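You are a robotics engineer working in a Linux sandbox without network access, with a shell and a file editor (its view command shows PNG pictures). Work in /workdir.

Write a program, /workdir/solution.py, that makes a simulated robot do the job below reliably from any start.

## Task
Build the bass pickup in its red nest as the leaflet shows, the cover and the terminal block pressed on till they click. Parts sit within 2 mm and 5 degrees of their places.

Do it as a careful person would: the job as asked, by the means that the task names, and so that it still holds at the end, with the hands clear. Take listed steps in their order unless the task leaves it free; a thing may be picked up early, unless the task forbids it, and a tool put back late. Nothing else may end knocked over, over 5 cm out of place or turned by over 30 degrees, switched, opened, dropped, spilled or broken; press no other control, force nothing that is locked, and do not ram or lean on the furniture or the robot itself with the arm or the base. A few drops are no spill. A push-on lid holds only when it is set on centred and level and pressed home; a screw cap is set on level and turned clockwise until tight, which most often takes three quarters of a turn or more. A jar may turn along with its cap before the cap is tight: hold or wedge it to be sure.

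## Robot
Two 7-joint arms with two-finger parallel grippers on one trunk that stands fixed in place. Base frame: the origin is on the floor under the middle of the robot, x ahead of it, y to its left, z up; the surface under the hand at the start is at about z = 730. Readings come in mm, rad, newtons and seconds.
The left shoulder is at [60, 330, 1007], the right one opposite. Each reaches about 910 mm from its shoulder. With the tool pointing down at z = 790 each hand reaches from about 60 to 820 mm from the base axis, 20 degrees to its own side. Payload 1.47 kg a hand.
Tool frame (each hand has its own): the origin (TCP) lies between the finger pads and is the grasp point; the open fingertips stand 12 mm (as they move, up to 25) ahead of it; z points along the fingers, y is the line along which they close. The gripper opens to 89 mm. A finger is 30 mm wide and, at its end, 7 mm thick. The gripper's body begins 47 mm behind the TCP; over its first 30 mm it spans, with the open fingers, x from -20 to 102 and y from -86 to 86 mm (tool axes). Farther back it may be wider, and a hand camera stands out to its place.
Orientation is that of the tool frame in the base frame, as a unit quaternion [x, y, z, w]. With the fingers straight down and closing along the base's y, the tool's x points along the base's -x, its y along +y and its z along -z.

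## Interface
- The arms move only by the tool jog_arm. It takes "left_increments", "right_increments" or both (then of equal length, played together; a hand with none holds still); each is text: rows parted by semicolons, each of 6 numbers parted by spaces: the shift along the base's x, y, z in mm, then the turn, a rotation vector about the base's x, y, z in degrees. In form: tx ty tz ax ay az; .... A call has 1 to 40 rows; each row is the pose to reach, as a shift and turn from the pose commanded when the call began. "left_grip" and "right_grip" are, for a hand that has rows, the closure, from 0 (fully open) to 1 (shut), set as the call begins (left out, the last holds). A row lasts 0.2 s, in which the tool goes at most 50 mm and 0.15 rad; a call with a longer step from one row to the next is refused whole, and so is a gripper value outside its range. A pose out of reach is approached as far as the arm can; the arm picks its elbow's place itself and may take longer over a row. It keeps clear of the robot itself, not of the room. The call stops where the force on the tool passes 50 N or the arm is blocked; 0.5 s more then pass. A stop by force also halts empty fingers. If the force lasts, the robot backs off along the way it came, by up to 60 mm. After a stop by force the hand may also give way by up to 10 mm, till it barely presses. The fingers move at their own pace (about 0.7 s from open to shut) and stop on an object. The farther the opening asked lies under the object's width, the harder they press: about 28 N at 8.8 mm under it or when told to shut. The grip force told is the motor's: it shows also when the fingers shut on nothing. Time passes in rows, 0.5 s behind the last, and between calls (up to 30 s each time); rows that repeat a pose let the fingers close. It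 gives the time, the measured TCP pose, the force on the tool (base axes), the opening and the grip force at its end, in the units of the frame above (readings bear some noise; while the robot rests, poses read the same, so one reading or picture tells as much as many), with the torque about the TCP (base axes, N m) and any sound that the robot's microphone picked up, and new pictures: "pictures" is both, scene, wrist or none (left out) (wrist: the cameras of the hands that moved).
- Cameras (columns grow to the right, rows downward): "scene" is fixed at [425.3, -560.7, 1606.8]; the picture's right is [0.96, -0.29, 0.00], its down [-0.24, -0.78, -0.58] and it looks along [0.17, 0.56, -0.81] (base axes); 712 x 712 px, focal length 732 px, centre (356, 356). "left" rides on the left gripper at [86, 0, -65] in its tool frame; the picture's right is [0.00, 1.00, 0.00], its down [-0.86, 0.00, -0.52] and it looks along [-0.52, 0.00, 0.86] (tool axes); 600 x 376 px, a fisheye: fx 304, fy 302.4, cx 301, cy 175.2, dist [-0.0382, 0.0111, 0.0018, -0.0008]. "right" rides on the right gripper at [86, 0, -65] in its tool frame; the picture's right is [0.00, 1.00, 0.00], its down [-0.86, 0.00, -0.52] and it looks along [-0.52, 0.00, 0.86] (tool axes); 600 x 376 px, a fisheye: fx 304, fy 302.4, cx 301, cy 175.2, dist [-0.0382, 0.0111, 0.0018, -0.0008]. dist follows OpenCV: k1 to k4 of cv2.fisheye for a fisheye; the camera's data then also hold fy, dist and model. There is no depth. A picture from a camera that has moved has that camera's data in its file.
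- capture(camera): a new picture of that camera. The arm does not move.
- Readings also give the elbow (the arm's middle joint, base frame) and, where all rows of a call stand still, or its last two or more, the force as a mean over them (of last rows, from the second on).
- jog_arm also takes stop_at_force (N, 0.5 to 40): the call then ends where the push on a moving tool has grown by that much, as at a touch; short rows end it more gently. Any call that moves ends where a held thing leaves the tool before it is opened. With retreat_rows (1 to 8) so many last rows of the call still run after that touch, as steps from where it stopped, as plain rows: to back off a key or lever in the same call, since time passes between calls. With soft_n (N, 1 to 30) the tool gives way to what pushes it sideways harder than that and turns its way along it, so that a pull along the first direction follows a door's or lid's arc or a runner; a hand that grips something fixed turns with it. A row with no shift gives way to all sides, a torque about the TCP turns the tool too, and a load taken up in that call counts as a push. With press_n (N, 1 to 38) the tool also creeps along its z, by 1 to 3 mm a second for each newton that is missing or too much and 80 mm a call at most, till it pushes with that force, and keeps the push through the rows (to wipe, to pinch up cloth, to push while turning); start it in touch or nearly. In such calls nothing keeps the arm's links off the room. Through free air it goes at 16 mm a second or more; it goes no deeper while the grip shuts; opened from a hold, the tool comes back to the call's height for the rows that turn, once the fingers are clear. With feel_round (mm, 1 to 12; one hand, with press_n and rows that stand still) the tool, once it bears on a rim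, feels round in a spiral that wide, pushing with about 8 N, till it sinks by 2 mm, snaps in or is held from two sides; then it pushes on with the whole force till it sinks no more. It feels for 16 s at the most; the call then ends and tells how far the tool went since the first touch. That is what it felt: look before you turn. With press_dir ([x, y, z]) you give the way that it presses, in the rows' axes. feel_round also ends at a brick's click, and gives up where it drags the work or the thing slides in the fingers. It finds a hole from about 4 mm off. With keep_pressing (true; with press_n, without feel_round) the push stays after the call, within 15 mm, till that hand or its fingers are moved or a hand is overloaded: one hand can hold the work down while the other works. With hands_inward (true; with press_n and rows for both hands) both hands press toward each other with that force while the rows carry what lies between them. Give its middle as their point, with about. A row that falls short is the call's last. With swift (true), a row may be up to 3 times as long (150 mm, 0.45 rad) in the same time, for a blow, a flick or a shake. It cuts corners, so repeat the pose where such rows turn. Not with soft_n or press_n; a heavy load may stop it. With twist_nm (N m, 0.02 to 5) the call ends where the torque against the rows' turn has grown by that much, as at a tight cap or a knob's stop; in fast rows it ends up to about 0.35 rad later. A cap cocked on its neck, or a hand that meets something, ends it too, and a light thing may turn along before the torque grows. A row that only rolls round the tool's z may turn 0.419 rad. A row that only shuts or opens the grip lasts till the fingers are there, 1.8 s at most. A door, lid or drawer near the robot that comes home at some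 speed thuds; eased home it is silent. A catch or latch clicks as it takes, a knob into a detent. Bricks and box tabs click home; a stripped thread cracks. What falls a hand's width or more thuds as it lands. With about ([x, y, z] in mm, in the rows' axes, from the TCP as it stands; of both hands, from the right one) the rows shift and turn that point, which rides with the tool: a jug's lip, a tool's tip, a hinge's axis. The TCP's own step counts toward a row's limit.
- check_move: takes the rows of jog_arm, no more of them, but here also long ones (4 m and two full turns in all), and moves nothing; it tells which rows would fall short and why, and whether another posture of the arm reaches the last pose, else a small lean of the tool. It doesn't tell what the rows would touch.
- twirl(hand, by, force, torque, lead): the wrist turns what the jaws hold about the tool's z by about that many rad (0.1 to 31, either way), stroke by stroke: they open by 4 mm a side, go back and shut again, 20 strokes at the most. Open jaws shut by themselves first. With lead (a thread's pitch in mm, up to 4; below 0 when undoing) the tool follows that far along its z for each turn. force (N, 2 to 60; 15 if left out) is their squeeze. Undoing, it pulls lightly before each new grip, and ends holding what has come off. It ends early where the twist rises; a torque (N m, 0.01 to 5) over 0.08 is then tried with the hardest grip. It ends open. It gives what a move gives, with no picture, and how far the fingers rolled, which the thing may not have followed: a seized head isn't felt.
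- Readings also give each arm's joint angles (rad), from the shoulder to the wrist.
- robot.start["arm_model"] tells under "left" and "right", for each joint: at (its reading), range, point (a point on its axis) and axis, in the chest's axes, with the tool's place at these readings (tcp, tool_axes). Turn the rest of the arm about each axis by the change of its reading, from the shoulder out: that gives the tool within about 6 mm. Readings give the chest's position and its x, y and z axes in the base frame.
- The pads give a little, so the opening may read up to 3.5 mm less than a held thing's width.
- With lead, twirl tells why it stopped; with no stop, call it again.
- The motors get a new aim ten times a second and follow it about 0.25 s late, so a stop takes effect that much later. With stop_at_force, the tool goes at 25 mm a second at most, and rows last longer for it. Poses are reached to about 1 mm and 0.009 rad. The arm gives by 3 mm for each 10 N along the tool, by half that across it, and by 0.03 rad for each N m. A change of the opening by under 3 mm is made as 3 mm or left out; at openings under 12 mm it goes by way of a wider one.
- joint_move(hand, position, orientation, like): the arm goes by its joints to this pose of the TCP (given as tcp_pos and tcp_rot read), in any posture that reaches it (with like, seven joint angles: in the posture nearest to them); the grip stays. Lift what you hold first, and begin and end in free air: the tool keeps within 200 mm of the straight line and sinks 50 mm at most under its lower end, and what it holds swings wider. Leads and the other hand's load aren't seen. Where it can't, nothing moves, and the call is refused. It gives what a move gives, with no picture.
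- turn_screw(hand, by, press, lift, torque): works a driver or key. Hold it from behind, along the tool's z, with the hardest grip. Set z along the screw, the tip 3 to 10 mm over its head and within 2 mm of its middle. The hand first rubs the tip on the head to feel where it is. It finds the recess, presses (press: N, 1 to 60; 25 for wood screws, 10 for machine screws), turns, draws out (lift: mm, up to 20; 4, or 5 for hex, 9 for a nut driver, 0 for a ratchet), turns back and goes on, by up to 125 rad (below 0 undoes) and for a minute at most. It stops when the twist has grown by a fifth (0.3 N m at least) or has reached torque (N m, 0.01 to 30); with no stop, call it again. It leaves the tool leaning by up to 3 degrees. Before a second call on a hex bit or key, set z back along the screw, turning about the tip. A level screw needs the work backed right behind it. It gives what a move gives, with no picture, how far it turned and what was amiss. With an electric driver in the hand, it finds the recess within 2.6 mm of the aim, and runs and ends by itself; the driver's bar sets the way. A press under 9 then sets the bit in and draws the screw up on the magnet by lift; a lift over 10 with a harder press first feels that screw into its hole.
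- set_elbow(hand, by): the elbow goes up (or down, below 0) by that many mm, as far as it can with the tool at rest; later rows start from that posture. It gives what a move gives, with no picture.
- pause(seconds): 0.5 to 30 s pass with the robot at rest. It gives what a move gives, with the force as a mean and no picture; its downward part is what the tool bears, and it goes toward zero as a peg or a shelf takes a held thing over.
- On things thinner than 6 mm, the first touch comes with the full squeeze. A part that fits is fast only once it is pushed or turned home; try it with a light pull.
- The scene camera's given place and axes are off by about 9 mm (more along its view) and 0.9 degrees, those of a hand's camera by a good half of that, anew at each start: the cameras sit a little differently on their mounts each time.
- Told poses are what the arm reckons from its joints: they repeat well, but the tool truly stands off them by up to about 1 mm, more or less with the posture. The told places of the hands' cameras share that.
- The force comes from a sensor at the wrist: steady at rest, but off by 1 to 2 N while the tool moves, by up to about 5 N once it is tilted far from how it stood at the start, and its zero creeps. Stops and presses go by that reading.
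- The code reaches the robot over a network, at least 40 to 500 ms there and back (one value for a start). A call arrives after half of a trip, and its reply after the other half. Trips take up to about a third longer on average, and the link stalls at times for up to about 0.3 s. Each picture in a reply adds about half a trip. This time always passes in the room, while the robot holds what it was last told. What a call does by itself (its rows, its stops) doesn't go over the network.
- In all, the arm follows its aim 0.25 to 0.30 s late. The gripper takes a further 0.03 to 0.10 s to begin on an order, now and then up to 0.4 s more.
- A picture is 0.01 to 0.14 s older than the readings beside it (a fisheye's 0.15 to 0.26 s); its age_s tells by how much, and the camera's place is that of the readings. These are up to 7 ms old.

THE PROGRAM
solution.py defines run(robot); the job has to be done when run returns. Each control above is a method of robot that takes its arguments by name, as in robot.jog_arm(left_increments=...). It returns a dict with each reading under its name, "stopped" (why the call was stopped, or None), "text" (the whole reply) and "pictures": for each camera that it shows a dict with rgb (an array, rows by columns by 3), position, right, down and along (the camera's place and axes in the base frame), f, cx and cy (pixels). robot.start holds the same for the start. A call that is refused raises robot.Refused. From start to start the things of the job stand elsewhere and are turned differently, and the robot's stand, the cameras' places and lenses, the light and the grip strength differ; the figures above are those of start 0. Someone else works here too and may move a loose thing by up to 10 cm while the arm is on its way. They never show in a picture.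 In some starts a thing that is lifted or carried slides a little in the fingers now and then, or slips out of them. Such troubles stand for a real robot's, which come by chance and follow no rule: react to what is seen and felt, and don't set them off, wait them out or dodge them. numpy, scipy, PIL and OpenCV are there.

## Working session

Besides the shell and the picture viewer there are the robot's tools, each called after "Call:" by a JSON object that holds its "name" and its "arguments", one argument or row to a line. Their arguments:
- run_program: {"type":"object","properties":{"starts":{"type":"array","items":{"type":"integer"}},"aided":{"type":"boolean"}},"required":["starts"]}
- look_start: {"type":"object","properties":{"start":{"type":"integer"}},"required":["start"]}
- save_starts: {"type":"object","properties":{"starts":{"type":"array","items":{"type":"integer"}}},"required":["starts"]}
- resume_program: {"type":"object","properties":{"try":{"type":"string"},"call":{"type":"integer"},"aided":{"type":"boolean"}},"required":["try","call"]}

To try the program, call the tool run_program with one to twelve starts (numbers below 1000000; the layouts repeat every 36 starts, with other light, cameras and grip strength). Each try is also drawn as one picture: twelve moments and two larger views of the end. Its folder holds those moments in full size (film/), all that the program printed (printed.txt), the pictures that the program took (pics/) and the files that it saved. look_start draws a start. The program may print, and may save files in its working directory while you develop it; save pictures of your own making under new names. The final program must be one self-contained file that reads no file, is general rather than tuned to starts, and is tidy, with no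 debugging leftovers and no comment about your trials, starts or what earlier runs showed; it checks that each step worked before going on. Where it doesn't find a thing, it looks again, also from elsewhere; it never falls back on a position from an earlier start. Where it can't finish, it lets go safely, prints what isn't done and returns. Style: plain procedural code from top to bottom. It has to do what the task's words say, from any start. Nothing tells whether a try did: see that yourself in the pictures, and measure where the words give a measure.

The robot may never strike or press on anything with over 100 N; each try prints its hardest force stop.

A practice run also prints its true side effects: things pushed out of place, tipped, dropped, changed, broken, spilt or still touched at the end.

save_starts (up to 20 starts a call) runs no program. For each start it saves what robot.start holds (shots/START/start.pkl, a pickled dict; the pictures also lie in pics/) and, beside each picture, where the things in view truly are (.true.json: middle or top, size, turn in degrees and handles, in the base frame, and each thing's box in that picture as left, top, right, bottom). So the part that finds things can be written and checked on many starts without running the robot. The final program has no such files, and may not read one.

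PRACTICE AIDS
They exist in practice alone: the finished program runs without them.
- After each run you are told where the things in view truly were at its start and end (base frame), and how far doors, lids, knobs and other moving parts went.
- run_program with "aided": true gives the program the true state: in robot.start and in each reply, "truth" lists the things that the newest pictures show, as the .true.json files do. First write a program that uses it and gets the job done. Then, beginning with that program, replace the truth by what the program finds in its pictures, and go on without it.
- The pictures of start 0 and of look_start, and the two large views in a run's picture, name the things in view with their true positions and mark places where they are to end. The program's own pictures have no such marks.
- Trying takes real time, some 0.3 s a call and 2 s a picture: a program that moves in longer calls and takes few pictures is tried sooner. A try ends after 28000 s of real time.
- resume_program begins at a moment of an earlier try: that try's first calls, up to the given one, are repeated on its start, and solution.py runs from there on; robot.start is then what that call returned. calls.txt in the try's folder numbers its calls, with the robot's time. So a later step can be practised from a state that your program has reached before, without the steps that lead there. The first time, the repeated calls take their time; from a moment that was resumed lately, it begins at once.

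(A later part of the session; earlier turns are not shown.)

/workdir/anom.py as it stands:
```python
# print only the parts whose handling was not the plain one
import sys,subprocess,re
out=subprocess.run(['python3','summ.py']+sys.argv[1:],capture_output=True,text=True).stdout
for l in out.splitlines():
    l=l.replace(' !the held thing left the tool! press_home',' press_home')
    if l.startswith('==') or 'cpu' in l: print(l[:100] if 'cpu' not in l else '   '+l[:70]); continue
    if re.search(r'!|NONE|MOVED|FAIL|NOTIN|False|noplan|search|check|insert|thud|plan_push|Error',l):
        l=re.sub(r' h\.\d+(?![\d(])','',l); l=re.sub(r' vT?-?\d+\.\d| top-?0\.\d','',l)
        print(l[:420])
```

Call:
{"name": "run_program", "arguments": {
  "starts": [1048,1084,1020,1021,1022,1023,1024,1025,1026,1027,1028,1029]
}}

```text
start 1048: the program ran to its end; ended at 929 s after 405 calls; force stops 0; side effects: none; picture: runs/044_start1048/film.png
truly, at the start (base frame, mm): pickup baseplate middle [513.0, -3.0, 748.0], turned 64.0 degrees; bar magnet middle [677.0, 65.0, 751.0], turned -90.0 degrees; maple spacer middle [667.0, 165.0, 751.0], turned -90.0 degrees; maple spacer middle [707.0, 165.0, 751.0], turned -90.0 degrees; black coil bobbin middle [662.0, 259.0, 746.0], turned 19.0 degrees; cream coil bobbin middle [817.0, 154.0, 746.0], turned -170.0 degrees; pole piece middle [726.0, -395.0, 751.0], turned -76.0 degrees; pole piece middle [529.0, -170.0, 751.0], turned 19.0 degrees; pole piece middle [490.0, -330.0, 741.0], turned -71.0 degrees; pole piece middle [756.0, -283.0, 751.0], turned -116.0 degrees; pole piece middle [626.0, -102.0, 751.0], turned -164.0 degrees; pole piece middle [684.0, -262.0, 751.0], turned -118.0 degrees; pole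 piece middle [629.0, -343.0, 751.0], turned 165.0 degrees; pole piece middle [807.0, -201.0, 751.0], turned 167.0 degrees; pickup cover middle [547.0, -423.0, 750.0], turned -16.0 degrees; terminal block middle [716.0, -425.0, 746.0], turned -23.0 degrees
truly, at the end (base frame, mm): pickup baseplate middle [703.0, -126.0, 772.0], turned -90.0 degrees; bar magnet middle [703.0, -116.0, 768.0], turned -90.0 degrees; maple spacer middle [683.0, -116.0, 768.0], turned -90.0 degrees; black coil bobbin middle [692.0, -116.0, 778.0], turned 90.0 degrees; cream coil bobbin middle [715.0, -116.0, 778.0], turned -90.0 degrees; pole piece middle [692.0, -107.0, 778.0], turned 148.0 degrees; pole piece middle [692.0, -126.0, 778.0], turned -14.0 degrees; pole piece middle [692.0, -144.0, 778.0], turned -45.0 degrees; pole piece middle [692.0, -88.0, 778.0], turned -143.0 degrees; pole piece middle [715.0, -87.0, 778.0], turned 135.0 degrees; pole piece middle [715.0, -125.0, 778.0], turned -86.0 degrees; pole piece middle [715.0, -106.0, 778.0], turned -135.0 degrees; pole piece middle [715.0, -144.0, 778.0], turned -166.0 degrees; pickup cover middle [703.0, -116.0, 777.0], turned -90.0 degrees; terminal block middle [703.0, -180.0, 775.0], turned 90.0 degrees
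The pickup is built.

start 1084: the program ran to its end; ended at 875 s after 376 calls; force stops 0; side effects: none; picture: runs/044_start1084/film.png
truly, at the start (base frame, mm): pickup baseplate middle [513.0, -3.0, 748.0], turned 64.0 degrees; bar magnet middle [677.0, 65.0, 751.0], turned -90.0 degrees; maple spacer middle [667.0, 165.0, 751.0], turned -90.0 degrees; maple spacer middle [707.0, 165.0, 751.0], turned -90.0 degrees; black coil bobbin middle [662.0, 259.0, 746.0], turned 19.0 degrees; cream coil bobbin middle [817.0, 154.0, 746.0], turned -170.0 degrees; pole piece middle [726.0, -395.0, 751.0], turned -76.0 degrees; pole piece middle [529.0, -170.0, 751.0], turned 19.0 degrees; pole piece middle [490.0, -330.0, 741.0], turned -71.0 degrees; pole piece middle [756.0, -283.0, 751.0], turned -116.0 degrees; pole piece middle [626.0, -102.0, 751.0], turned -164.0 degrees; pole piece middle [684.0, -262.0, 751.0], turned -118.0 degrees; pole piece middle [629.0, -343.0, 751.0], turned 165.0 degrees; pole piece middle [807.0, -201.0, 751.0], turned 167.0 degrees; pickup cover middle [547.0, -423.0, 750.0], turned -16.0 degrees; terminal block middle [716.0, -425.0, 746.0], turned -23.0 degrees
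truly, at the end (base frame, mm): pickup baseplate middle [703.0, -127.0, 772.0], turned -90.0 degrees; maple spacer middle [683.0, -117.0, 768.0], turned -90.0 degrees; black coil bobbin middle [691.0, -117.0, 778.0], turned 90.0 degrees; cream coil bobbin middle [714.0, -117.0, 778.0], turned -90.0 degrees; pole piece middle [691.0, -107.0, 778.0], turned 149.0 degrees; pole piece middle [691.0, -126.0, 778.0], turned 173.0 degrees; pole piece middle [691.0, -145.0, 779.0], turned -75.0 degrees; pole piece middle [691.0, -88.0, 778.0], turned -143.0 degrees; pole piece middle [714.0, -89.0, 778.0], turned 135.0 degrees; pole piece middle [714.0, -127.0, 778.0], turned -89.0 degrees; pole piece middle [714.0, -108.0, 778.0], turned 75.0 degrees; pole piece middle [714.0, -146.0, 778.0], turned -167.0 degrees; pickup cover middle [703.0, -117.0, 777.0], turned 89.0 degrees; terminal block middle [702.0, -181.0, 775.0], turned 90.0 degrees
The pickup is built.

start 1020: the program ran to its end; ended at 714 s after 310 calls; force stops 0; side effects: none; picture: runs/044_start1020/film.png
truly, at the start (base frame, mm): pickup baseplate middle [538.0, 104.0, 758.0], turned 20.0 degrees; bar magnet middle [627.0, 115.0, 751.0], turned -90.0 degrees; maple spacer middle [617.0, 215.0, 751.0], turned -90.0 degrees; maple spacer middle [657.0, 215.0, 751.0], turned -90.0 degrees; black coil bobbin middle [706.0, 257.0, 746.0], turned 63.0 degrees; cream coil bobbin middle [812.0, 219.0, 746.0], turned 87.0 degrees; pole piece middle [535.0, -159.0, 751.0], turned -43.0 degrees; pole piece middle [460.0, -337.0, 741.0], turned 179.0 degrees; pole piece middle [664.0, -373.0, 751.0], turned -54.0 degrees; pole piece middle [663.0, -244.0, 751.0], turned 59.0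 degrees; pole piece middle [654.0, -198.0, 751.0], turned -18.0 degrees; pole piece middle [472.0, -153.0, 741.0], turned -136.0 degrees; pole piece middle [741.0, -2.0, 751.0], turned 10.0 degrees; pole piece middle [754.0, -386.0, 751.0], turned -84.0 degrees; pickup cover middle [566.0, -396.0, 750.0], turned -2.0 degrees; terminal block middle [730.0, 50.0, 746.0], turned 35.0 degrees
truly, at the end (base frame, mm): pickup baseplate middle [653.0, -76.0, 772.0], turned -90.0 degrees; black coil bobbin middle [641.0, -66.0, 778.0], turned 90.0 degrees; pole piece middle [665.0, -38.0, 778.0], turned -104.0 degrees; pole piece middle [641.0, -75.0, 778.0], turned 178.0 degrees; pole piece middle [641.0, -37.0, 778.0], turned 120.0 degrees; pole piece middle [665.0, -95.0, 778.0], turned -123.0 degrees; pole piece middle [665.0, -75.0, 778.0], turned 45.0 degrees; pole piece middle [642.0, -94.0, 778.0], turned -106.0 degrees; pole piece middle [665.0, -57.0, 778.0], turned 48.0 degrees; pole piece middle [641.0, -57.0, 778.0], turned -107.0 degrees; pickup cover middle [653.0, -66.0, 777.0], turned 90.0 degrees; terminal block middle [653.0, -130.0, 775.0], turned -90.0 degrees
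The pickup is built.

start 1021: the program ran to its end; ended at 908 s after 351 calls; force stops 0; side effects: none; picture: runs/044_start1021/film.png
truly, at the start (base frame, mm): pickup baseplate middle [617.0, 194.0, 750.0], turned -89.0 degrees; bar magnet middle [677.0, 65.0, 751.0], turned -90.0 degrees; maple spacer middle [667.0, 165.0, 751.0], turned -90.0 degrees; maple spacer middle [707.0, 165.0, 751.0], turned -90.0 degrees; black coil bobbin middle [811.0, 209.0, 746.0], turned 142.0 degrees; cream coil bobbin middle [823.0, 110.0, 746.0], turned -90.0 degrees; pole piece middle [546.0, -269.0, 751.0], turned -108.0 degrees; pole piece middle [771.0, -390.0, 751.0], turned -14.0 degrees; pole piece middle [705.0, -270.0, 751.0], turned -92.0 degrees; pole piece middle [635.0, -198.0, 751.0], turned 111.0 degrees; pole piece middle [620.0, -25.0, 751.0], turned 30.0 degrees; pole piece middle [703.0, -355.0, 751.0], turned -34.0 degrees; pole piece middle [650.0, -277.0, 751.0], turned 23.0 degrees; pole piece middle [778.0, -295.0, 751.0], turned -140.0 degrees; pickup cover middle [525.0, -98.0, 749.0], turned -153.0 degrees; terminal block middle [781.0, -462.0, 746.0], turned 76.0 degrees
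truly, at the end (base frame, mm): pickup baseplate middle [703.0, -126.0, 772.0], turned -90.0 degrees; pole piece middle [692.0, -126.0, 779.0], turned -125.0 degrees; pole piece middle [691.0, -107.0, 778.0], turned 121.0 degrees; pole piece middle [692.0, -88.0, 778.0], turned -100.0 degrees; pole piece middle [714.0, -107.0, 778.0], turned 164.0 degrees; pole piece middle [714.0, -126.0, 778.0], turned 60.0 degrees; pole piece middle [691.0, -145.0, 779.0], turned -9.0 degrees; pole piece middle [714.0, -88.0, 778.0], turned -46.0 degrees; pole piece middle [714.0, -145.0, 778.0], turned 108.0 degrees; pickup cover middle [703.0, -116.0, 777.0], turned -90.0 degrees; terminal block middle [703.0, -180.0, 775.0], turned -89.0 degrees
The pickup is built.

start 1022: the program ran to its end; ended at 622 s after 269 calls; force stops 0; side effects: none; picture: runs/044_start1022/film.png
truly, at the start (base frame, mm): pickup baseplate middle [489.0, 156.0, 750.0], turned -123.0 degrees; bar magnet middle [627.0, 265.0, 751.0], turned -90.0 degrees; maple spacer middle [617.0, 365.0, 751.0], turned -90.0 degrees; maple spacer middle [657.0, 365.0, 751.0], turned -90.0 degrees; black coil bobbin middle [505.0, 284.0, 746.0], turned -4.0 degrees; cream coil bobbin middle [809.0, 403.0, 746.0], turned 6.0 degrees; pole piece middle [721.0, -302.0, 751.0], turned -88.0 degrees; pole piece middle [577.0, 50.0, 751.0], turned 128.0 degrees; pole piece middle [694.0, -300.0, 751.0], turned -40.0 degrees; pole piece middle [519.0, 33.0, 751.0], turned -15.0 degrees; pole piece middle [694.0, 183.0, 751.0], turned -90.0 degrees; pole piece middle [483.0, -20.0, 751.0], turned -144.0 degrees; pole piece middle [572.0, 82.0, 751.0], turned -30.0 degrees; pole piece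 middle [521.0, -259.0, 751.0], turned -54.0 degrees; pickup cover middle [602.0, -298.0, 750.0], turned -130.0 degrees; terminal block middle [745.0, -80.0, 746.0], turned -33.0 degrees
truly, at the end (base frame, mm): pickup baseplate middle [653.0, 73.0, 772.0], turned -90.0 degrees; black coil bobbin middle [642.0, 83.0, 778.0], turned -90.0 degrees; cream coil bobbin middle [665.0, 83.0, 778.0], turned -90.0 degrees; pole piece middle [642.0, 112.0, 778.0], turned -105.0 degrees; pole piece middle [665.0, 74.0, 778.0], turned -75.0 degrees; pole piece middle [665.0, 112.0, 778.0], turned -153.0 degrees; pole piece middle [642.0, 93.0, 778.0], turned 45.0 degrees; pole piece middle [642.0, 74.0, 778.0], turned 89.0 degrees; pole piece middle [642.0, 55.0, 779.0], turned -160.0 degrees; pole piece middle [665.0, 55.0, 778.0], turned -15.0 degrees; pole piece middle [665.0, 93.0, 778.0], turned -31.0 degrees; pickup cover middle [653.0, 83.0, 777.0], turned -90.0 degrees; terminal block middle [653.0, 19.0, 775.0], turned -90.0 degrees
The pickup is built.

start 1023: the program ran to its end; ended at 837 s after 327 calls; force stops 0; side effects: none; picture: runs/044_start1023/film.png
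truly, at the start (base frame, mm): pickup baseplate middle [596.0, 387.0, 755.0], turned 118.0 degrees; bar magnet middle [677.0, 265.0, 751.0], turned -90.0 degrees; maple spacer middle [667.0, 365.0, 751.0], turned -90.0 degrees; maple spacer middle [707.0, 365.0, 751.0], turned -90.0 degrees; black coil bobbin middle [519.0, 225.0, 744.0], turned 77.0 degrees; cream coil bobbin middle [845.0, 390.0, 746.0], turned -5.0 degrees; pole piece middle [591.0, 13.0, 751.0], turned -60.0 degrees; pole piece middle [743.0, -286.0, 751.0], turned -150.0 degrees; pole piece middle [512.0, -87.0, 741.0], turned 159.0 degrees; pole piece middle [599.0, -99.0, 751.0], turned 32.0 degrees; pole piece middle [698.0, -78.0, 751.0], turned 115.0 degrees; pole piece middle [608.0, 56.0, 751.0], turned -112.0 degrees; pole piece middle [552.0, -16.0, 751.0], turned -52.0 degrees; pole piece middle [763.0, -77.0, 751.0], turned -136.0 degrees; pickup cover middle [606.0, -201.0, 750.0], turned 93.0 degrees; terminal block middle [798.0, -44.0, 746.0], turned 142.0 degrees
truly, at the end (base frame, mm): pickup baseplate middle [702.0, 73.0, 772.0], turned -90.0 degrees; pole piece middle [714.0, 112.0, 778.0], turned -134.0 degrees; pole piece middle [714.0, 55.0, 778.0], turned 165.0 degrees; pole piece middle [691.0, 55.0, 779.0], turned -164.0 degrees; pole piece middle [714.0, 93.0, 778.0], turned 93.0 degrees; pole piece middle [691.0, 93.0, 778.0], turned 140.0 degrees; pole piece middle [714.0, 74.0, 778.0], turned -76.0 degrees; pole piece middle [691.0, 74.0, 779.0], turned 107.0 degrees; pole piece middle [691.0, 112.0, 778.0], turned -152.0 degrees; pickup cover middle [702.0, 83.0, 777.0], turned 91.0 degrees; terminal block middle [702.0, 19.0, 775.0], turned -90.0 degrees
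The pickup is built.

start 1024: the program ran to its end; ended at 807 s after 321 calls; force stops 0; side effects: none; picture: runs/044_start1024/film.png
truly, at the start (base frame, mm): pickup baseplate middle [514.0, -89.0, 748.0], turned 46.0 degrees; bar magnet middle [677.0, 65.0, 751.0], turned -90.0 degrees; maple spacer middle [667.0, 165.0, 751.0], turned -90.0 degrees; maple spacer middle [707.0, 165.0, 751.0], turned -90.0 degrees; black coil bobbin middle [576.0, 75.0, 746.0], turned -146.0 degrees; cream coil bobbin middle [823.0, 110.0, 746.0], turned -90.0 degrees; pole piece middle [603.0, -170.0, 751.0], turned 32.0 degrees; pole piece middle [503.0, -350.0, 741.0], turned 24.0 degrees; pole piece middle [684.0, -467.0, 751.0], turned -26.0 degrees; pole piece middle [537.0, -357.0, 751.0], turned 44.0 degrees; pole piece middle [638.0, -341.0, 751.0], turned 174.0 degrees; pole piece middle [770.0, -241.0, 751.0], turned -157.0 degrees; pole piece middle [715.0, -428.0, 751.0], turned 41.0 degrees; pole piece middle [623.0, -124.0, 751.0], turned -2.0 degrees; pickup cover middle [505.0, -234.0, 747.0], turned 41.0 degrees; terminal block middle [596.0, -353.0, 746.0], turned 46.0 degrees
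truly, at the end (base frame, mm): pickup baseplate middle [703.0, -126.0, 772.0], turned -90.0 degrees; bar magnet middle [703.0, -116.0, 768.0], turned -90.0 degrees; maple spacer middle [723.0, -116.0, 768.0], turned 90.0 degrees; maple spacer middle [683.0, -116.0, 768.0], turned -90.0 degrees; black coil bobbin middle [692.0, -116.0, 778.0], turned -90.0 degrees; cream coil bobbin middle [715.0, -116.0, 778.0], turned -90.0 degrees; pole piece middle [715.0, -87.0, 778.0], turned -134.0 degrees; pole piece middle [692.0, -145.0, 778.0], turned -178.0 degrees; pole piece middle [692.0, -88.0, 778.0], turned -22.0 degrees; pole piece middle [692.0, -126.0, 778.0], turned -150.0 degrees; pole piece middle [715.0, -144.0, 778.0], turned -13.0 degrees; pole piece middle [715.0, -106.0, 778.0], turned -25.0 degrees; pole piece middle [692.0, -107.0, 778.0], turned -150.0 degrees; pole piece middle [715.0, -125.0, 778.0], turned 16.0 degrees; pickup cover middle [703.0, -116.0, 777.0], turned 90.0 degrees; terminal block middle [703.0, -180.0, 775.0], turned 89.0 degrees
The pickup is built.

start 1025: the program ran to its end; ended at 789 s after 335 calls; force stops 0; side effects: none; picture: runs/044_start1025/film.png
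truly, at the start (base frame, mm): pickup baseplate middle [493.0, -12.0, 746.0], turned -113.0 degrees; bar magnet middle [677.0, 265.0, 751.0], turned -90.0 degrees; maple spacer middle [667.0, 365.0, 751.0], turned -90.0 degrees; maple spacer middle [707.0, 365.0, 751.0], turned -90.0 degrees; black coil bobbin middle [800.0, 203.0, 746.0], turned -113.0 degrees; cream coil bobbin middle [909.0, 336.0, 746.0], turned -154.0 degrees; pole piece middle [623.0, -63.0, 751.0], turned 116.0 degrees; pole piece middle [652.0, -177.0, 751.0], turned -161.0 degrees; pole piece middle [716.0, -286.0, 751.0], turned -28.0 degrees; pole piece middle [724.0, -207.0, 751.0], turned -52.0 degrees; pole piece middle [617.0, -18.0, 751.0], turned -4.0 degrees; pole piece middle [753.0, -259.0, 751.0], turned -96.0 degrees; pole piece middle [608.0, 59.0, 751.0], turned 129.0 degrees; pole piece middle [584.0, -257.0, 751.0], turned 66.0 degrees; pickup cover middle [579.0, 145.0, 750.0], turned -130.0 degrees; terminal block middle [788.0, 34.0, 746.0], turned -111.0 degrees
truly, at the end (base frame, mm): pickup baseplate middle [703.0, 73.0, 772.0], turned -90.0 degrees; pole piece middle [714.0, 92.0, 778.0], turned -92.0 degrees; pole piece middle [715.0, 54.0, 778.0], turned -112.0 degrees; pole piece middle [691.0, 93.0, 778.0], turned -17.0 degrees; pole piece middle [691.0, 54.0, 779.0], turned -34.0 degrees; pole piece middle [714.0, 73.0, 778.0], turned -135.0 degrees; pole piece middle [691.0, 73.0, 779.0], turned -101.0 degrees; pole piece middle [691.0, 112.0, 778.0], turned 44.0 degrees; pole piece middle [714.0, 111.0, 778.0], turned -25.0 degrees; pickup cover middle [703.0, 83.0, 777.0], turned -90.0 degrees; terminal block middle [703.0, 19.0, 775.0], turned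 91.0 degrees
The pickup is built.

start 1026: the program ran to its end; ended at 765 s after 332 calls; force stops 0; side effects: none; picture: runs/044_start1026/film.png
truly, at the start (base frame, mm): pickup baseplate middle [508.0, -61.0, 748.0], turned 62.0 degrees; bar magnet middle [677.0, 215.0, 751.0], turned -90.0 degrees; maple spacer middle [667.0, 315.0, 751.0], turned -90.0 degrees; maple spacer middle [707.0, 315.0, 751.0], turned -90.0 degrees; black coil bobbin middle [806.0, 106.0, 746.0], turned 77.0 degrees; cream coil bobbin middle [839.0, 346.0, 746.0], turned 118.0 degrees; pole piece middle [611.0, 3.0, 751.0], turned -78.0 degrees; pole piece middle [696.0, -91.0, 751.0], turned 126.0 degrees; pole piece middle [749.0, -340.0, 751.0], turned 178.0 degrees; pole piece middle [604.0, -112.0, 751.0], turned -179.0 degrees; pole piece middle [703.0, -327.0, 751.0], turned -79.0 degrees; pole piece middle [769.0, -139.0, 751.0], turned -73.0 degrees; pole piece middle [516.0, -242.0, 735.0], turned -87.0 degrees; pole piece middle [723.0, -221.0, 751.0], turned -77.0 degrees; pickup cover middle [619.0, -235.0, 750.0], turned 94.0 degrees; terminal block middle [746.0, -103.0, 746.0], turned 34.0 degrees
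truly, at the end (base frame, mm): pickup baseplate middle [702.0, 24.0, 772.0], turned -90.0 degrees; black coil bobbin middle [691.0, 34.0, 778.0], turned 90.0 degrees; cream coil bobbin middle [714.0, 34.0, 778.0], turned 90.0 degrees; pole piece middle [714.0, 24.0, 778.0], turned 180.0 degrees; pole piece middle [714.0, 43.0, 778.0], turned -140.0 degrees; pole piece middle [691.0, 43.0, 778.0], turned -149.0 degrees; pole piece middle [714.0, 62.0, 778.0], turned -150.0 degrees; pole piece middle [714.0, 5.0, 778.0], turned 157.0 degrees; pole piece middle [691.0, 62.0, 778.0], turned -73.0 degrees; pole piece middle [691.0, 5.0, 778.0], turned -105.0 degrees; pole piece middle [691.0, 24.0, 778.0], turned -99.0 degrees; pickup cover middle [702.0, 34.0, 777.0], turned 90.0 degrees; terminal block middle [702.0, -30.0, 775.0], turned 90.0 degrees
The pickup is built.

start 1027: the program ran to its end; ended at 651 s after 276 calls; force stops 0; side effects: none; picture: runs/044_start1027/film.png
truly, at the start (base frame, mm): pickup baseplate middle [510.0, 176.0, 750.0], turned 1.0 degrees; bar magnet middle [627.0, 265.0, 751.0], turned -90.0 degrees; maple spacer middle [617.0, 365.0, 751.0], turned -90.0 degrees; maple spacer middle [657.0, 365.0, 751.0], turned -90.0 degrees; black coil bobbin middle [670.0, 202.0, 746.0], turned 170.0 degrees; cream coil bobbin middle [790.0, 380.0, 746.0], turned -56.0 degrees; pole piece middle [671.0, -278.0, 751.0], turned -93.0 degrees; pole piece middle [736.0, -228.0, 751.0], turned 92.0 degrees; pole piece middle [615.0, -35.0, 751.0], turned 54.0 degrees; pole piece middle [758.0, -166.0, 751.0], turned 29.0 degrees; pole piece middle [724.0, -136.0, 751.0], turned 96.0 degrees; pole piece middle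 [543.0, 90.0, 751.0], turned -117.0 degrees; pole piece middle [509.0, 17.0, 751.0], turned 94.0 degrees; pole piece middle [462.0, -23.0, 741.0], turned -178.0 degrees; pickup cover middle [563.0, -226.0, 750.0], turned 100.0 degrees; terminal block middle [503.0, -52.0, 746.0], turned -38.0 degrees
truly, at the end (base frame, mm): pickup baseplate middle [653.0, 73.0, 772.0], turned -90.0 degrees; pole piece middle [664.0, 112.0, 778.0], turned 149.0 degrees; pole piece middle [641.0, 112.0, 778.0], turned 49.0 degrees; pole piece middle [665.0, 93.0, 778.0], turned 50.0 degrees; pole piece middle [641.0, 93.0, 778.0], turned 76.0 degrees; pole piece middle [665.0, 55.0, 778.0], turned 167.0 degrees; pole piece middle [665.0, 74.0, 778.0], turned -115.0 degrees; pole piece middle [641.0, 74.0, 779.0], turned 47.0 degrees; pole piece middle [642.0, 55.0, 779.0], turned -176.0 degrees; pickup cover middle [653.0, 83.0, 777.0], turned 91.0 degrees; terminal block middle [653.0, 19.0, 775.0], turned 90.0 degrees
The pickup is built.

start 1028: the program ran to its end; ended at 631 s after 278 calls; force stops 0; side effects: none; picture: runs/044_start1028/film.png
truly, at the start (base frame, mm): pickup baseplate middle [495.0, 255.0, 754.0], turned -87.0 degrees; bar magnet middle [627.0, 165.0, 751.0], turned -90.0 degrees; maple spacer middle [617.0, 265.0, 751.0], turned -90.0 degrees; maple spacer middle [657.0, 265.0, 751.0], turned -90.0 degrees; black coil bobbin middle [747.0, -118.0, 746.0], turned 77.0 degrees; cream coil bobbin middle [779.0, 300.0, 746.0], turned 32.0 degrees; pole piece middle [464.0, -155.0, 741.0], turned 55.0 degrees; pole piece middle [610.0, -268.0, 751.0], turned -166.0 degrees; pole piece middle [718.0, -372.0, 751.0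], turned 28.0 degrees; pole piece middle [483.0, -248.0, 751.0], turned -70.0 degrees; pole piece middle [730.0, -27.0, 751.0], turned -9.0 degrees; pole piece middle [470.0, -310.0, 741.0], turned 78.0 degrees; pole piece middle [626.0, -375.0, 751.0], turned -95.0 degrees; pole piece middle [492.0, -163.0, 751.0], turned -4.0 degrees; pickup cover middle [504.0, -6.0, 750.0], turned 140.0 degrees; terminal block middle [761.0, -363.0, 746.0], turned 93.0 degrees
truly, at the end (base frame, mm): pickup baseplate middle [652.0, -27.0, 772.0], turned -90.0 degrees; bar magnet middle [652.0, -17.0, 768.0], turned -90.0 degrees; maple spacer middle [632.0, -17.0, 768.0], turned -90.0 degrees; black coil bobbin middle [641.0, -17.0, 778.0], turned 90.0 degrees; cream coil bobbin middle [664.0, -17.0, 778.0], turned -90.0 degrees; pole piece middle [641.0, -46.0, 779.0], turned -175.0 degrees; pole piece middle [664.0, -46.0, 778.0], turned 45.0 degrees; pole piece middle [663.0, -8.0, 778.0], turned 117.0 degrees; pole piece middle [641.0, -8.0, 778.0], turned 85.0 degrees; pole piece middle [664.0, -27.0, 778.0], turned 42.0 degrees; pole piece middle [641.0, -27.0, 778.0], turned -129.0 degrees; pole piece middle [663.0, 11.0, 778.0], turned -166.0 degrees; pole piece middle [641.0, 11.0, 778.0], turned 151.0 degrees; pickup cover middle [652.0, -17.0, 777.0], turned 90.0 degrees; terminal block middle [652.0, -81.0, 775.0], turned -90.0 degrees
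The pickup is built.

start 1029: the program ran to its end; ended at 767 s after 329 calls; force stops 0; side effects: none; picture: runs/044_start1029/film.png
truly, at the start (base frame, mm): pickup baseplate middle [535.0, 281.0, 755.0], turned 110.0 degrees; bar magnet middle [627.0, 165.0, 751.0], turned -90.0 degrees; maple spacer middle [617.0, 265.0, 751.0], turned -90.0 degrees; maple spacer middle [657.0, 265.0, 751.0], turned -90.0 degrees; black coil bobbin middle [532.0, 46.0, 746.0], turned 140.0 degrees; cream coil bobbin middle [772.0, 252.0, 746.0], turned 88.0 degrees; pole piece middle [747.0, -4.0, 751.0], turned -69.0 degrees; pole piece middle [446.0, -201.0, 741.0], turned -152.0 degrees; pole piece middle [730.0, -299.0, 751.0], turned -52.0 degrees; pole piece middle [600.0, -184.0, 751.0], turned -91.0 degrees; pole piece middle [575.0, -118.0, 751.0], turned 139.0 degrees; pole piece middle [726.0, -136.0, 751.0], turned -103.0 degrees; pole piece middle [670.0, -193.0, 751.0], turned -132.0 degrees; pole piece middle [460.0, -103.0, 741.0], turned 150.0 degrees; pickup cover middle [725.0, -416.0, 750.0], turned 7.0 degrees; terminal block middle [463.0, -274.0, 737.0], turned -151.0 degrees
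truly, at the end (base frame, mm): pickup baseplate middle [653.0, -26.0, 772.0], turned -90.0 degrees; pole piece middle [665.0, -45.0, 778.0], turned 14.0 degrees; pole piece middle [642.0, -45.0, 778.0], turned -124.0 degrees; pole piece middle [642.0, 12.0, 778.0], turned -135.0 degrees; pole piece middle [665.0, 12.0, 778.0], turned 119.0 degrees; pole piece middle [665.0, -7.0, 778.0], turned -133.0 degrees; pole piece middle [665.0, -26.0, 778.0], turned -106.0 degrees; pole piece middle [642.0, -7.0, 778.0], turned -76.0 degrees; pole piece middle [642.0, -26.0, 778.0], turned 150.0 degrees; pickup cover middle [653.0, -16.0, 777.0], turned 90.0 degrees; terminal block middle [653.0, -80.0, 775.0], turned -90.0 degrees
The pickup is built.
```

```bash
cd /workdir && python3 anom.py runs/044_* 2>&1 | cut -c1-220 | head -90; grep -c go_home runs/044_*/log.txt
```

```text
== runs/044_start1020
114 baseplate :  MAP x w54.0 T(r t-0 c0.3) !the held thing left the tool! insert baseplate lost search_near baseplate True [599.72 -35.3 x w54.0 T(r t-10 c0.3) in(-0.1,0.2,-0.7/0.0) fit(-0.8,0.1,0.1;-0.2,0.4).48
242 spacer 2 :  x w5.7 !the held thing left the tool! T(l t14 c4.6) insert spacer 2 lost search_near spacer True [653.83 214.53 7 x w5.7 T(l t-0 c1.3) feel[-0.4,0.4,-0.2]? in(-0.6,0.3,-0.3/1.0) fit(-0.4,0.1,0.1;0.2,-0.1)
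710 block :  x x w21.9 T(l t48 c20.8 stage) set_down block True xMOVED search_near block True [549.92 -69.13 74 x w21.9 T(r t0 c0.5) in(0.1,0.1,1.4/0.0) HEARD-snap press_home block True
   714.0 c309 cpu 33 elbow (595.1, 15) nest [652.84 -76.73 762.17]
== runs/044_start1021
321 spacer 2 :  x w5.5 T(l t26 c8.3) feel[1.3,0.0,0.1] feel[-2.1,0.5,0.0] NOTIN(-1.0,0.4,1.8/0.9) feel[1.0,-0.2,0.1] feel[-1.7,0.9,0.1] NOTIN(-1.2,0.5,1.7/0.9) set_down spacer True insert spacer 2 back x w5.5 T(r t-0 c1.
   907.1 c350 cpu 24 elbow (553.0, 3) nest [ 702.84 -126.89  762.23]
== runs/044_start1022
   621.7 c268 cpu 30 elbow (608.1, 108) nest [652.76  73.02 761.69]
== runs/044_start1023
87 baseplate :  MAP xMOVED x w54.0 T(l t4 c0.4) in(0.2,0.2,-0.8/0.0) fit(-0.8,0.0,0.1;-0.0,0.5).37
832 block :  x x T(l t48 c20.7 stage FAIL) search_near block True [ 798.64  -42.58  x x T(l t48 c24.5 stage FAIL) search_near block True [ 798.8   -42.17  x xMOVED xMOVED x x noplan search_near block True [ 768.42  -18.3
   836.7 c326 cpu 62 elbow (625.2, 257) nest [702.78  74.31 763.68]
== runs/044_start1024
123 baseplate :  MAP x w53.9 T(r t6 c0.4) !the held thing left the tool! insert baseplate lost search_near baseplate True [554.21 -89.0 x w53.9 T(r t-0 c0.3) in(0.5,-0.0,-0.7/0.0) fit(0.7,0.2,0.1;0.2,-0.3).49
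   806.7 c320 cpu 25 elbow (552.9, 3) nest [ 703.43 -126.7   762.58]
== runs/044_start1025
218 spacer 1 :  x w5.5 T(l t-0 c2.1) feel[-1.8,0.1,0.1] in(-1.7,0.1,0.8/1.0) fit(-0.1,0.2,1.9;-0.2,-0.1).51 fit(-0.3,-0.1,2.2;-0.6,0.2).52 check spacer 1 NOT SEATED x top-1.8 w62.1 T(l t7 c3.1 stage) set_down spacer True
   788.5 c334 cpu 39 elbow (582.2, 256) nest [702.97  72.62 761.99]
== runs/044_start1026
646 pole 8 :  x w9.2 T(r t-0 c5.1 stage) set_down pole True xNONE search_near pole True [580.84  49.81 744 w9.2 T(l t-26 c18.8 stage) set_down pole True x w9.2 T(l t7 c2.7) in(0.2,0.3,2.3/3.7) fit(-0.0,0.0,1.1;0.0,0.0).7
   765.2 c331 cpu 28 elbow (618.1, 281) nest [702.94  22.82 762.38]
== runs/044_start1027
646 block :  x x w21.8 T(l t-22 c10.7 stage) set_down block True x w21.8 T(l t0 c0.5) !the held thing left the tool! insert block lost search_near block True [553.12  -5.79 74 x w21.8 T(l t0 c0.5) h.68(-2.7,-2.2,0.1) h.6
   650.4 c275 cpu 31 elbow (625.9, 275) nest [652.61  73.45 762.27]
== runs/044_start1028
   631.1 c277 cpu 24 elbow (591.0, 19) nest [652.39 -27.47 761.45]
== runs/044_start1029
285 magnet :  x w12.2 T(l t-0 c0.4) !the held thing left the tool! insert magnet lost fit(0.4,0.0,-3.1;-4.6,0.7).00 fit(-11.0,4.3,11.1;7.4,-0.3).00 search_near magnet True [623.    52.36 7 check magnet NOT SEATED x w62.1
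   766.8 c328 cpu 36 elbow (581.2, 16) nest [652.21 -26.79 761.84]
== runs/044_start1048
116 baseplate :  MAP x w53.9 T(r t5 c0.4) !the held thing left the tool! insert baseplate lost search_near baseplate True [617.96 -92.8 x w53.9 T(r t-11 c0.3) in(0.1,0.2,0.1/0.0) fit(-0.5,-0.0,0.2;-0.5,0.7).54
223 spacer 1 :  x w5.5 T(l t-0 c4.0 stage) set_down spacer True x w5.5 T(r t-0 c1.3) !the held thing left the tool! insert spacer 1 lost search_near spacer True [596.41 -49.36 7 x w5.5 T(r t-0 c1.3) feel[-1.6,-1.2,0.0] i
305 spacer 2 :  x w5.5 T(l t26 c8.4) h.31(-1.9,-0.0,0.0) set_down spacer True insert spacer 2 back x w5.5 T(r t-0 c1.2) feel[-1.2,-0.9,0.2] in(-0.7,-1.5,0.8/1.0) fit(0.6,-0.0,1.3;-0.0,1.7).50 fit(0.5,-0.5,0.4;-0.2,0.0).5
421 cream :  xMOVED search_near cream True [857.3  112.85 74 x w22.0 T(l t33 c14.4 stage) set_down cream True x w22.0 T(r t-0 c0.1) in(0.2,0.4,0.5/0.0) fit(-0.3,0.1,-0.1;-0.1,0.1).94
565 pole 1 :  xMOVED xMOVED search_near pole True [ 634.3  -114.03   xNONE search_near pole True [ 633.09 -114.69   w9.2 T(r t-26 c17.3 stage) set_down pole True x w9.2 T(r t-0 c2.2) h.43(-1.7,-0.0,-0.1) in(-0.2,-0.2,2.2
768 pole 7 :  x w9.7 T(r t-0 c2.1) !the held thing left the tool! insert pole 7 lost search_near pole True [ 602.16 -159.98   x w9.2 T(r t-26 c16.9 stage) set_down pole True x w9.2 T(r t-0 c2.1) in(-0.0,-0.3,2.7/3.7) fit
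858 cover :  xNONE search_near cover True [ 546.88 -423.28  w51.7 T(r t-0 c0.6) in(-0.2,-0.1,1.0/0.0) HEARD-snap press_home cover True
   929.2 c404 cpu 36 elbow (554.0, 3) nest [ 702.75 -127.08  761.97]
== runs/044_start1084
123 baseplate :  MAP x w54.0 T(r t5 c0.4) !the held thing left the tool! insert baseplate lost search_near baseplate True [ 657.95 -106 x w54.0 T(r t-9 c2.0) feel[-1.1,-0.7,-2.8] in(-0.5,-0.6,-0.5/0.0) fit(-0.1,-0.1,0.4;
488 black :  x w22.0 T(l t-0 c3.9 stage) set_down black True x w22.0 T(r t-0 c1.5) !the held thing left the tool! insert black bobbin lost fit(0.0,1.0,2.9;-0.2,-0.7).25 fit(-0.4,1.2,5.3;-0.3,1.6).24 search_near black Tru
602 pole 1 :  xMOVED search_near pole True [ 612.58 -106.35   xMOVED xMOVED xMOVED search_near pole True [ 612.66 -106.34   w9.2 T(r t-0 c4.6 stage) set_down pole True x w9.2 T(l t-26 c16.9 stage) set_down pole True x x 
   875.2 c375 cpu 42 elbow (555.3, 3) nest [ 701.93 -127.35  761.06]
runs/044_start1020/log.txt:0
runs/044_start1021/log.txt:0
runs/044_start1022/log.txt:0
runs/044_start1023/log.txt:1
runs/044_start1024/log.txt:1
runs/044_start1025/log.txt:0
runs/044_start1026/log.txt:1
runs/044_start1027/log.txt:0
runs/044_start1028/log.txt:0
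runs/044_start1029/log.txt:0
runs/044_start1048/log.txt:1
runs/044_start1084/log.txt:1
```

```bash
cd /workdir && cat anom.py; cat dbg.py
```

```text
# print only the parts whose handling was not the plain one
import sys,subprocess,re
out=subprocess.run(['python3','summ.py']+sys.argv[1:],capture_output=True,text=True).stdout
for l in out.splitlines():
    l=l.replace(' !the held thing left the tool! press_home',' press_home')
    if l.startswith('==') or 'cpu' in l: print(l[:100] if 'cpu' not in l else '   '+l[:70]); continue
    if re.search(r'!|NONE|MOVED|FAIL|NOTIN|False|noplan|search|check|insert|thud|plan_push|Error',l):
        l=re.sub(r' h\.\d+(?![\d(])','',l); l=re.sub(r' vT?-?\d+\.\d| top-?0\.\d','',l)
        print(l[:420])


# ---- development logging
import pickle, copy, time as _time, traceback
np.set_printoptions(precision=2, suppress=True, linewidth=220)
JOINTS = []; LOG = []; ST = {'t': 0, 'n': 0, 'truth': None, 'call': 0, 'out': None, 'flags': []}
def _six(P): return np.r_[P[:3, 3], turn_between(frame(), P)]
def _p(*a):
    if ST['out'] is None: ST['out'] = open('log.txt', 'w')
    print('%6.1f c%d' % (ST['t'], ST['call']), *a, flush=True, file=ST['out'])
_note = note
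def note(reply):
    V = _note(reply)
    ST['t'] = reply.get('time_s', 0)
    if reply is not session['robot'].start: ST['call'] += 1
    if reply.get('truth'): ST['truth'] = reply['truth']
    extra = {k[-28:]: reply[k] for k in reply if any(w in k for w in ('sound', 'heard', 'reach', 'micro', 'first touch'))}
    stop = str(reply.get('stopped') or '').split(': ', 1)[-1].split(';')[0].replace('the force on the tool changed by as much as was asked', '')
    if stop or extra:
        h = session.get('hand'); _p('   !', stop[:110], str(extra)[:200] if extra else '', 'F', arms[h]['force'] if h else '', 'w', arms[h]['width'] if h else '')
    for v in V.values(): v['id'] = ST['call']; v['truth'] = reply.get('truth'); v['time'] = ST['t']; v['sum'] = int(v['rgb'].sum())
    ST['reply'] = reply
    JOINTS.append((ST['call'], session.get('hand'), {h: (reply[h + '_joint angles'], reply[h + '_elbow'], reply[h + '_tcp_pos'], reply[h + '_tcp_rot']) for h in HANDS}))
    ST.setdefault('t0', ST['t'])
    if ST['t'] - ST['t0'] > globals().get('CAP', 1700) and not ST.get('capped'): ST['capped'] = True; raise RuntimeError('dev time cap')
    if 'left_elbow' in reply and reply['left_elbow'][1] > ST.get('elbow', (0,))[0]: ST['elbow'] = (reply['left_elbow'][1], ST['call'])
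    return V
def _slim(a):
    if isinstance(a, dict) and 'rgb' in a: return {k: a[k] for k in a if k not in ('rgb', 'light', 'colours')}
    if isinstance(a, (list, tuple)) and a and isinstance(a[0], dict): return [_slim(x) for x in a]
    return a
def _wrap(fn, show=None, keeping=False):
    if fn not in globals(): return
    f = globals()[fn]
    def g(*a, **k):
        keep = keeping is True or (keeping and k.get(keeping))
        if keep: state = copy.deepcopy((arms, {k: v for k, v in bench.items() if k != 'bare'}, loose, fitted, [_slim(x) for x in a]))
        r = f(*a, **k)
        if keep: LOG.append({'fn': fn, 'state': state, 'result': r, 't': ST['t'], 'call': ST['call'], 'hand': session.get('hand')})
        if fn == 'map_parts': LOG[-1]['bare'] = bench['bare'].astype(np.uint8); LOG[-1]['loose'] = copy.deepcopy(loose); LOG[-1]['racks'] = copy.deepcopy(bench['racks'])
        if show:
            try: s = show(r, *a, **({} if fn != 'judge' else k))
            except Exception as e: s = 'show failed %r' % e
            if s: _p(fn, s)
        return r
    globals()[fn] = g
def _tilt(P): return np.degrees(np.arcsin(P[2, 0]))
_wrap('calibrate', lambda r, h, *a: '%s %s %.2f %s' % (h, _six(r[0]), r[1], _six(inverse(MOUNT) @ arms[h]['mount'])))
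_wrap('map_parts', lambda r, *a: ' '.join('%s:%s' % (k, ','.join(str(p[:3, 3].round().astype(int)) + ('L' if roll_of(p) else '') for p in v)) for k, v in loose.items()), True)
_wrap('examine', lambda r, v, k, g: '%s #%d ' % (k, v['id']) + ('NONE' if r is None else '%s d%s lean %.0f' % (r[:3, 3], (r - g)[:3, 3], lean(r[:3, 2]))), True)
_wrap('plan', lambda r, n, p: '' if r else '%s NONE at %s' % (n, _six(p)), True)
_wrap('take', lambda r, k, p, m: '%s %s tilt %.0f cost %.1f drop %.1f open %.0f seat %s w %.1f %s' % (k, m['hand'], _tilt(m['take']), m['cost'], m['drop'], m['opening'], m['seat'], arms[m['hand']]['width'], 'FAILED' if r is None else ''), True)
def _sh(r, v, k, held, *a):
    ST['part'] = view_tool(v) @ r[0]
    return '%s #%d %s %.2f' % (k, v['id'], _six(inverse(held) @ r[0]), r[1])
_wrap('sight_held', _sh, True)
def _ss(r, v, n, hid):
    s = '   d%s' % _six(inverse(seat_of(n)) @ r)
    if ST.get('part') is not None:
        q = max(r @ spins_of(kind_of(n)), key=lambda p: np.sum(p[:3, :3] * ST['part'][:3, :3])); s += ' err %s' % _six(inverse(q) @ ST['part']); ST['part'] = None
    return s
_wrap('sight_seat', _ss, True)
_wrap('sight_fitted', lambda r, v, n: '%s #%d %s %.2f' % (n, v[-1]['id'], _six(r[0]), r[1]), True)
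_wrap('lower', lambda r, h, g, *a: '%s left %s F %s' % ('touch' if r['stopped'] else 'free', (tool(h) - g)[:3, 3], arms[h]['force']))
_wrap('set_opening', lambda r, h, o: 'shut to %.1f' % arms[h]['width'] if o == 0 else '')
_wrap('feel_top', lambda r, k, p, m: 'NONE' if r is None else '%.1f' % (r - m['take'])[2, 3])
_wrap('feel_in', lambda r, n, m, g: '%s %s %s drop %.1f' % (n, r, (tool(m['hand']) - g)[:3, 3], m['drop']))
_ease = ease_off
def ease_off(h, i):
    f = arms[h]['force'] - i; _ease(h, i)
    if np.hypot(*f[:2]) > 2.2: _p('ease', f, arms[h]['force'] - i)
_wrap('press_home', lambda r, n: '%s %s' % (n, r))
_wrap('insert', lambda r, n, *a: '' if r == 'in' else '%s %s' % (n, r))
_wrap('set_down', lambda r, k, *a: '%s %s' % (k, r))
_wrap('install', lambda r, n: '%s %s ==========' % (n, r))
_wrap('in_the_way', lambda r, n, p: '%s: %s' % (n, r))
_wrap('search_near', lambda r, k, *a: '%s %s %s' % (k, r, _six(loose[k][0]) if r else ''))
_wrap('check', lambda r, n: '' if r else n + ' NOT SEATED')
_wrap('judge', lambda r, v, k, *a, **kw: ('%s %s %.2f' % (k, _six(r[1]), r[0])) if kw.get('fallen') else '', 'fallen')
_wrap('candidates', None, True)
_wrap('go_home', lambda r, h: '%s from %s to %s' % (h, np.array(JOINTS[-2][2][h][0]), np.radians(arms[h]['joints'])) if ST['call'] > 3 else '')
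for _f in ('plan_push', 'plan_pull'): _wrap(_f, lambda r, k, p: '%s %s: %s' % (k, p[:3, 3], r and (r[0], r[2][:3, 3].round(), r[2][:3, 2], (r[3] - r[2])[:2, 3].round())), True)
_run = run
def run(robot):
    t0 = _time.process_time()
    try: _run(robot)
    except Exception:
        _p(traceback.format_exc()); print('CRASH', traceback.format_exc()[-80:])
    _p('cpu %.0f' % (_time.process_time() - t0), 'elbow', ST.get('elbow'), 'nest', bench['nest'][:3, 3] if 'nest' in bench else None)
    try:
        r = robot.capture(camera='scene'); LOG.append({'fn': 'end', 'truth': r.get('truth'), 'nest': bench.get('nest')})
    except Exception as e: _p('capture', e)
    pickle.dump(LOG, open('log.pkl', 'wb')); pickle.dump(JOINTS, open('joints.pkl', 'wb'))
```

```bash
cd /workdir && awk '/install cover/{f=1} f' runs/044_start1023/log.txt | cut -c1-200 | head -90
```

```text
 565.3 c242 install cover True ==========
 574.4 c244 examine block #244 [797.37 -42.   747.18] d[-2.29  0.51  0.04] lean 90
 583.1 c246 examine block #246 [798.87 -41.33 747.42] d[1.5  0.67 0.24] lean 90
 592.9 c249 go_home left from [-0.34  0.39  1.03  1.95 -0.57  0.58  0.35] to [-0.84  1.34  1.97  1.79 -1.24  1.89 -2.08]
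 601.8 c252 lower touch left [-0.82  0.21  3.4 ] F [0.7 0.8 0.5]
 603.4 c253 take block left tilt 48 cost 20.7 drop 0.2 open 32 seat False w 32.0 FAILED
 613.6 c256 judge block [ 798.64  -42.58  747.13 -105.37   36.24  105.39] 1.16
 613.6 c256 search_near block True [ 798.64  -42.58  747.13 -105.37   36.24  105.39]
 623.2 c258 examine block #258 [798.73 -42.78 747.15] d[ 0.1  -0.2   0.01] lean 90
 631.9 c260 examine block #260 [798.01 -42.78 747.39] d[-0.73 -0.01  0.24] lean 90
 637.6 c263 lower touch left [ 0.49 -0.02  3.43] F [0.6 1.2 0.2]
 639.3 c264 take block left tilt 48 cost 24.5 drop 1.2 open 32 seat False w 32.0 FAILED
 649.5 c267 judge block [ 798.8   -42.17  746.87 -105.46   36.13  105.41] 1.13
 649.5 c267 search_near block True [ 798.8   -42.17  746.87 -105.46   36.13  105.41]
 659.8 c269 examine block #269 [797.76 -42.25 747.25] d[-1.04 -0.08  0.38] lean 90
 668.6 c271 examine block #271 [792.41 -43.47 749.23] d[-5.35 -1.22  1.98] lean 0
 677.2 c273 examine block #273 [797.74 -42.87 747.43] d[ 5.33  0.6  -1.79] lean 90
 682.5 c274 examine block #274 [798.45 -43.11 747.17] d[ 0.71 -0.23 -0.26] lean 90
 692.8 c276 examine block #276 [798.12 -42.53 747.43] d[-0.33  0.58  0.26] lean 90
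 692.8 c276 plan_pull block [798.12 -42.53 747.43]: None
 692.8 c276 plan_push block [798.12 -42.53 747.43]: ('right', array([814., -54., 776.]), array([ 0.31,  0.4 , -0.87]), array([-35.,  27.]))
 717.6 c279 lower free left [-0.05 -0.39  0.08] F [-0.4  0.2 -0.5]
 735.8 c285 judge block [ 768.42  -18.3   747.15 -106.47   34.88  106.48] 0.90
 735.8 c285 search_near block True [ 768.42  -18.3   747.15 -106.47   34.88  106.48]
 740.2 c286 examine block #286 [767.97 -18.19 747.35] d[-0.45  0.11  0.2 ] lean 90
 749.5 c288 examine block #288 [768.39 -17.8  747.37] d[0.43 0.39 0.02] lean 90
 754.7 c291 lower free left [0.11 0.51 0.41] F [ 0.6  0.9 -1. ]
 756.0 c292 set_opening shut to 22.0
 757.5 c293 take block left tilt 20 cost 7.8 drop 0.0 open 32 seat False w 22.0 
 762.4 c294 sight_held block #294 [-0.15 -0.   -0.41 -0.01 -0.03  0.11] 0.59
 765.8 c296 lower touch left [ 0.04 -0.08  3.63] F [ 0.7  0.7 -0.6]
 770.2 c299 set_down block True
 773.6 c300 examine block #300 [589.9  -50.1  747.32] d[-0.09  0.02 -0.36] lean 90
 782.0 c301 examine block #301 [589.76 -49.98 747.42] d[-0.13  0.12  0.09] lean 90
 788.2 c304 lower free left [ 0.13 -0.18 -0.19] F [ 0.7  0.6 -1.3]
 789.5 c305 set_opening shut to 22.0
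 790.9 c306 take block left tilt 48 cost 20.7 drop 0.2 open 32 seat False w 22.0 
 795.6 c307 sight_held block #307 [ 0.03  0.    0.32 -0.02  0.02  0.04] 0.86
 799.0 c309 lower touch left [0.18 0.22 3.83] F [ 1.1  0.5 -0.7]
 803.5 c312 set_down block True
 805.6 c313 examine block #313 [587.53 -50.61 748.73] d[-2.66 -0.71 -0.37] lean 0
 810.6 c316 lower free left [ 0.22 -0.    0.21] F [ 0.6  0.7 -0.8]
 811.7 c317 set_opening shut to 22.0
 813.3 c318 take block left tilt 7 cost 1.6 drop 0.0 open 32 seat True w 22.0 
 817.6 c319 sight_held block #319 [-1.03 -0.    0.19  0.   -0.03  0.  ] 0.56
 817.6 c319 sight_held block #319 [-1.03 -0.    0.19  0.   -0.03  0.  ] 0.56
 817.6 c319 sight_seat    d[-0.11  0.37  0.42  0.06 -0.01  0.24] err [-0.96 -0.29 16.11  0.12 -0.06 -0.3 ]
 819.2 c320 sight_held block #320 [-1.01  0.    0.23 -0.    0.02 -0.04] 0.58
 819.2 c320 sight_seat    d[-0.53  0.41  0.9   0.08  0.11  0.33] err [ 0.45 -0.53  9.57  0.09 -0.13 -0.44]
 822.5 c322 lower touch left [ 0.48 -0.12  6.58] F [ 1.2  0.3 -0.5]
 830.0 c323    ! it sank and bears again, or is held from two sides {'l went since the first touch': [-1.5, 0.5, -1.1], 'heard': 'snap'} F [1.  1.2 0.1] w 22.0
 830.0 c323 feel_in block True [-0.62 -0.02 -1.02] drop 0.0
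 832.8 c325 install block True ==========
 836.7 c326 cpu 62 elbow (625.2, 257) nest [702.78  74.31 763.68]
```

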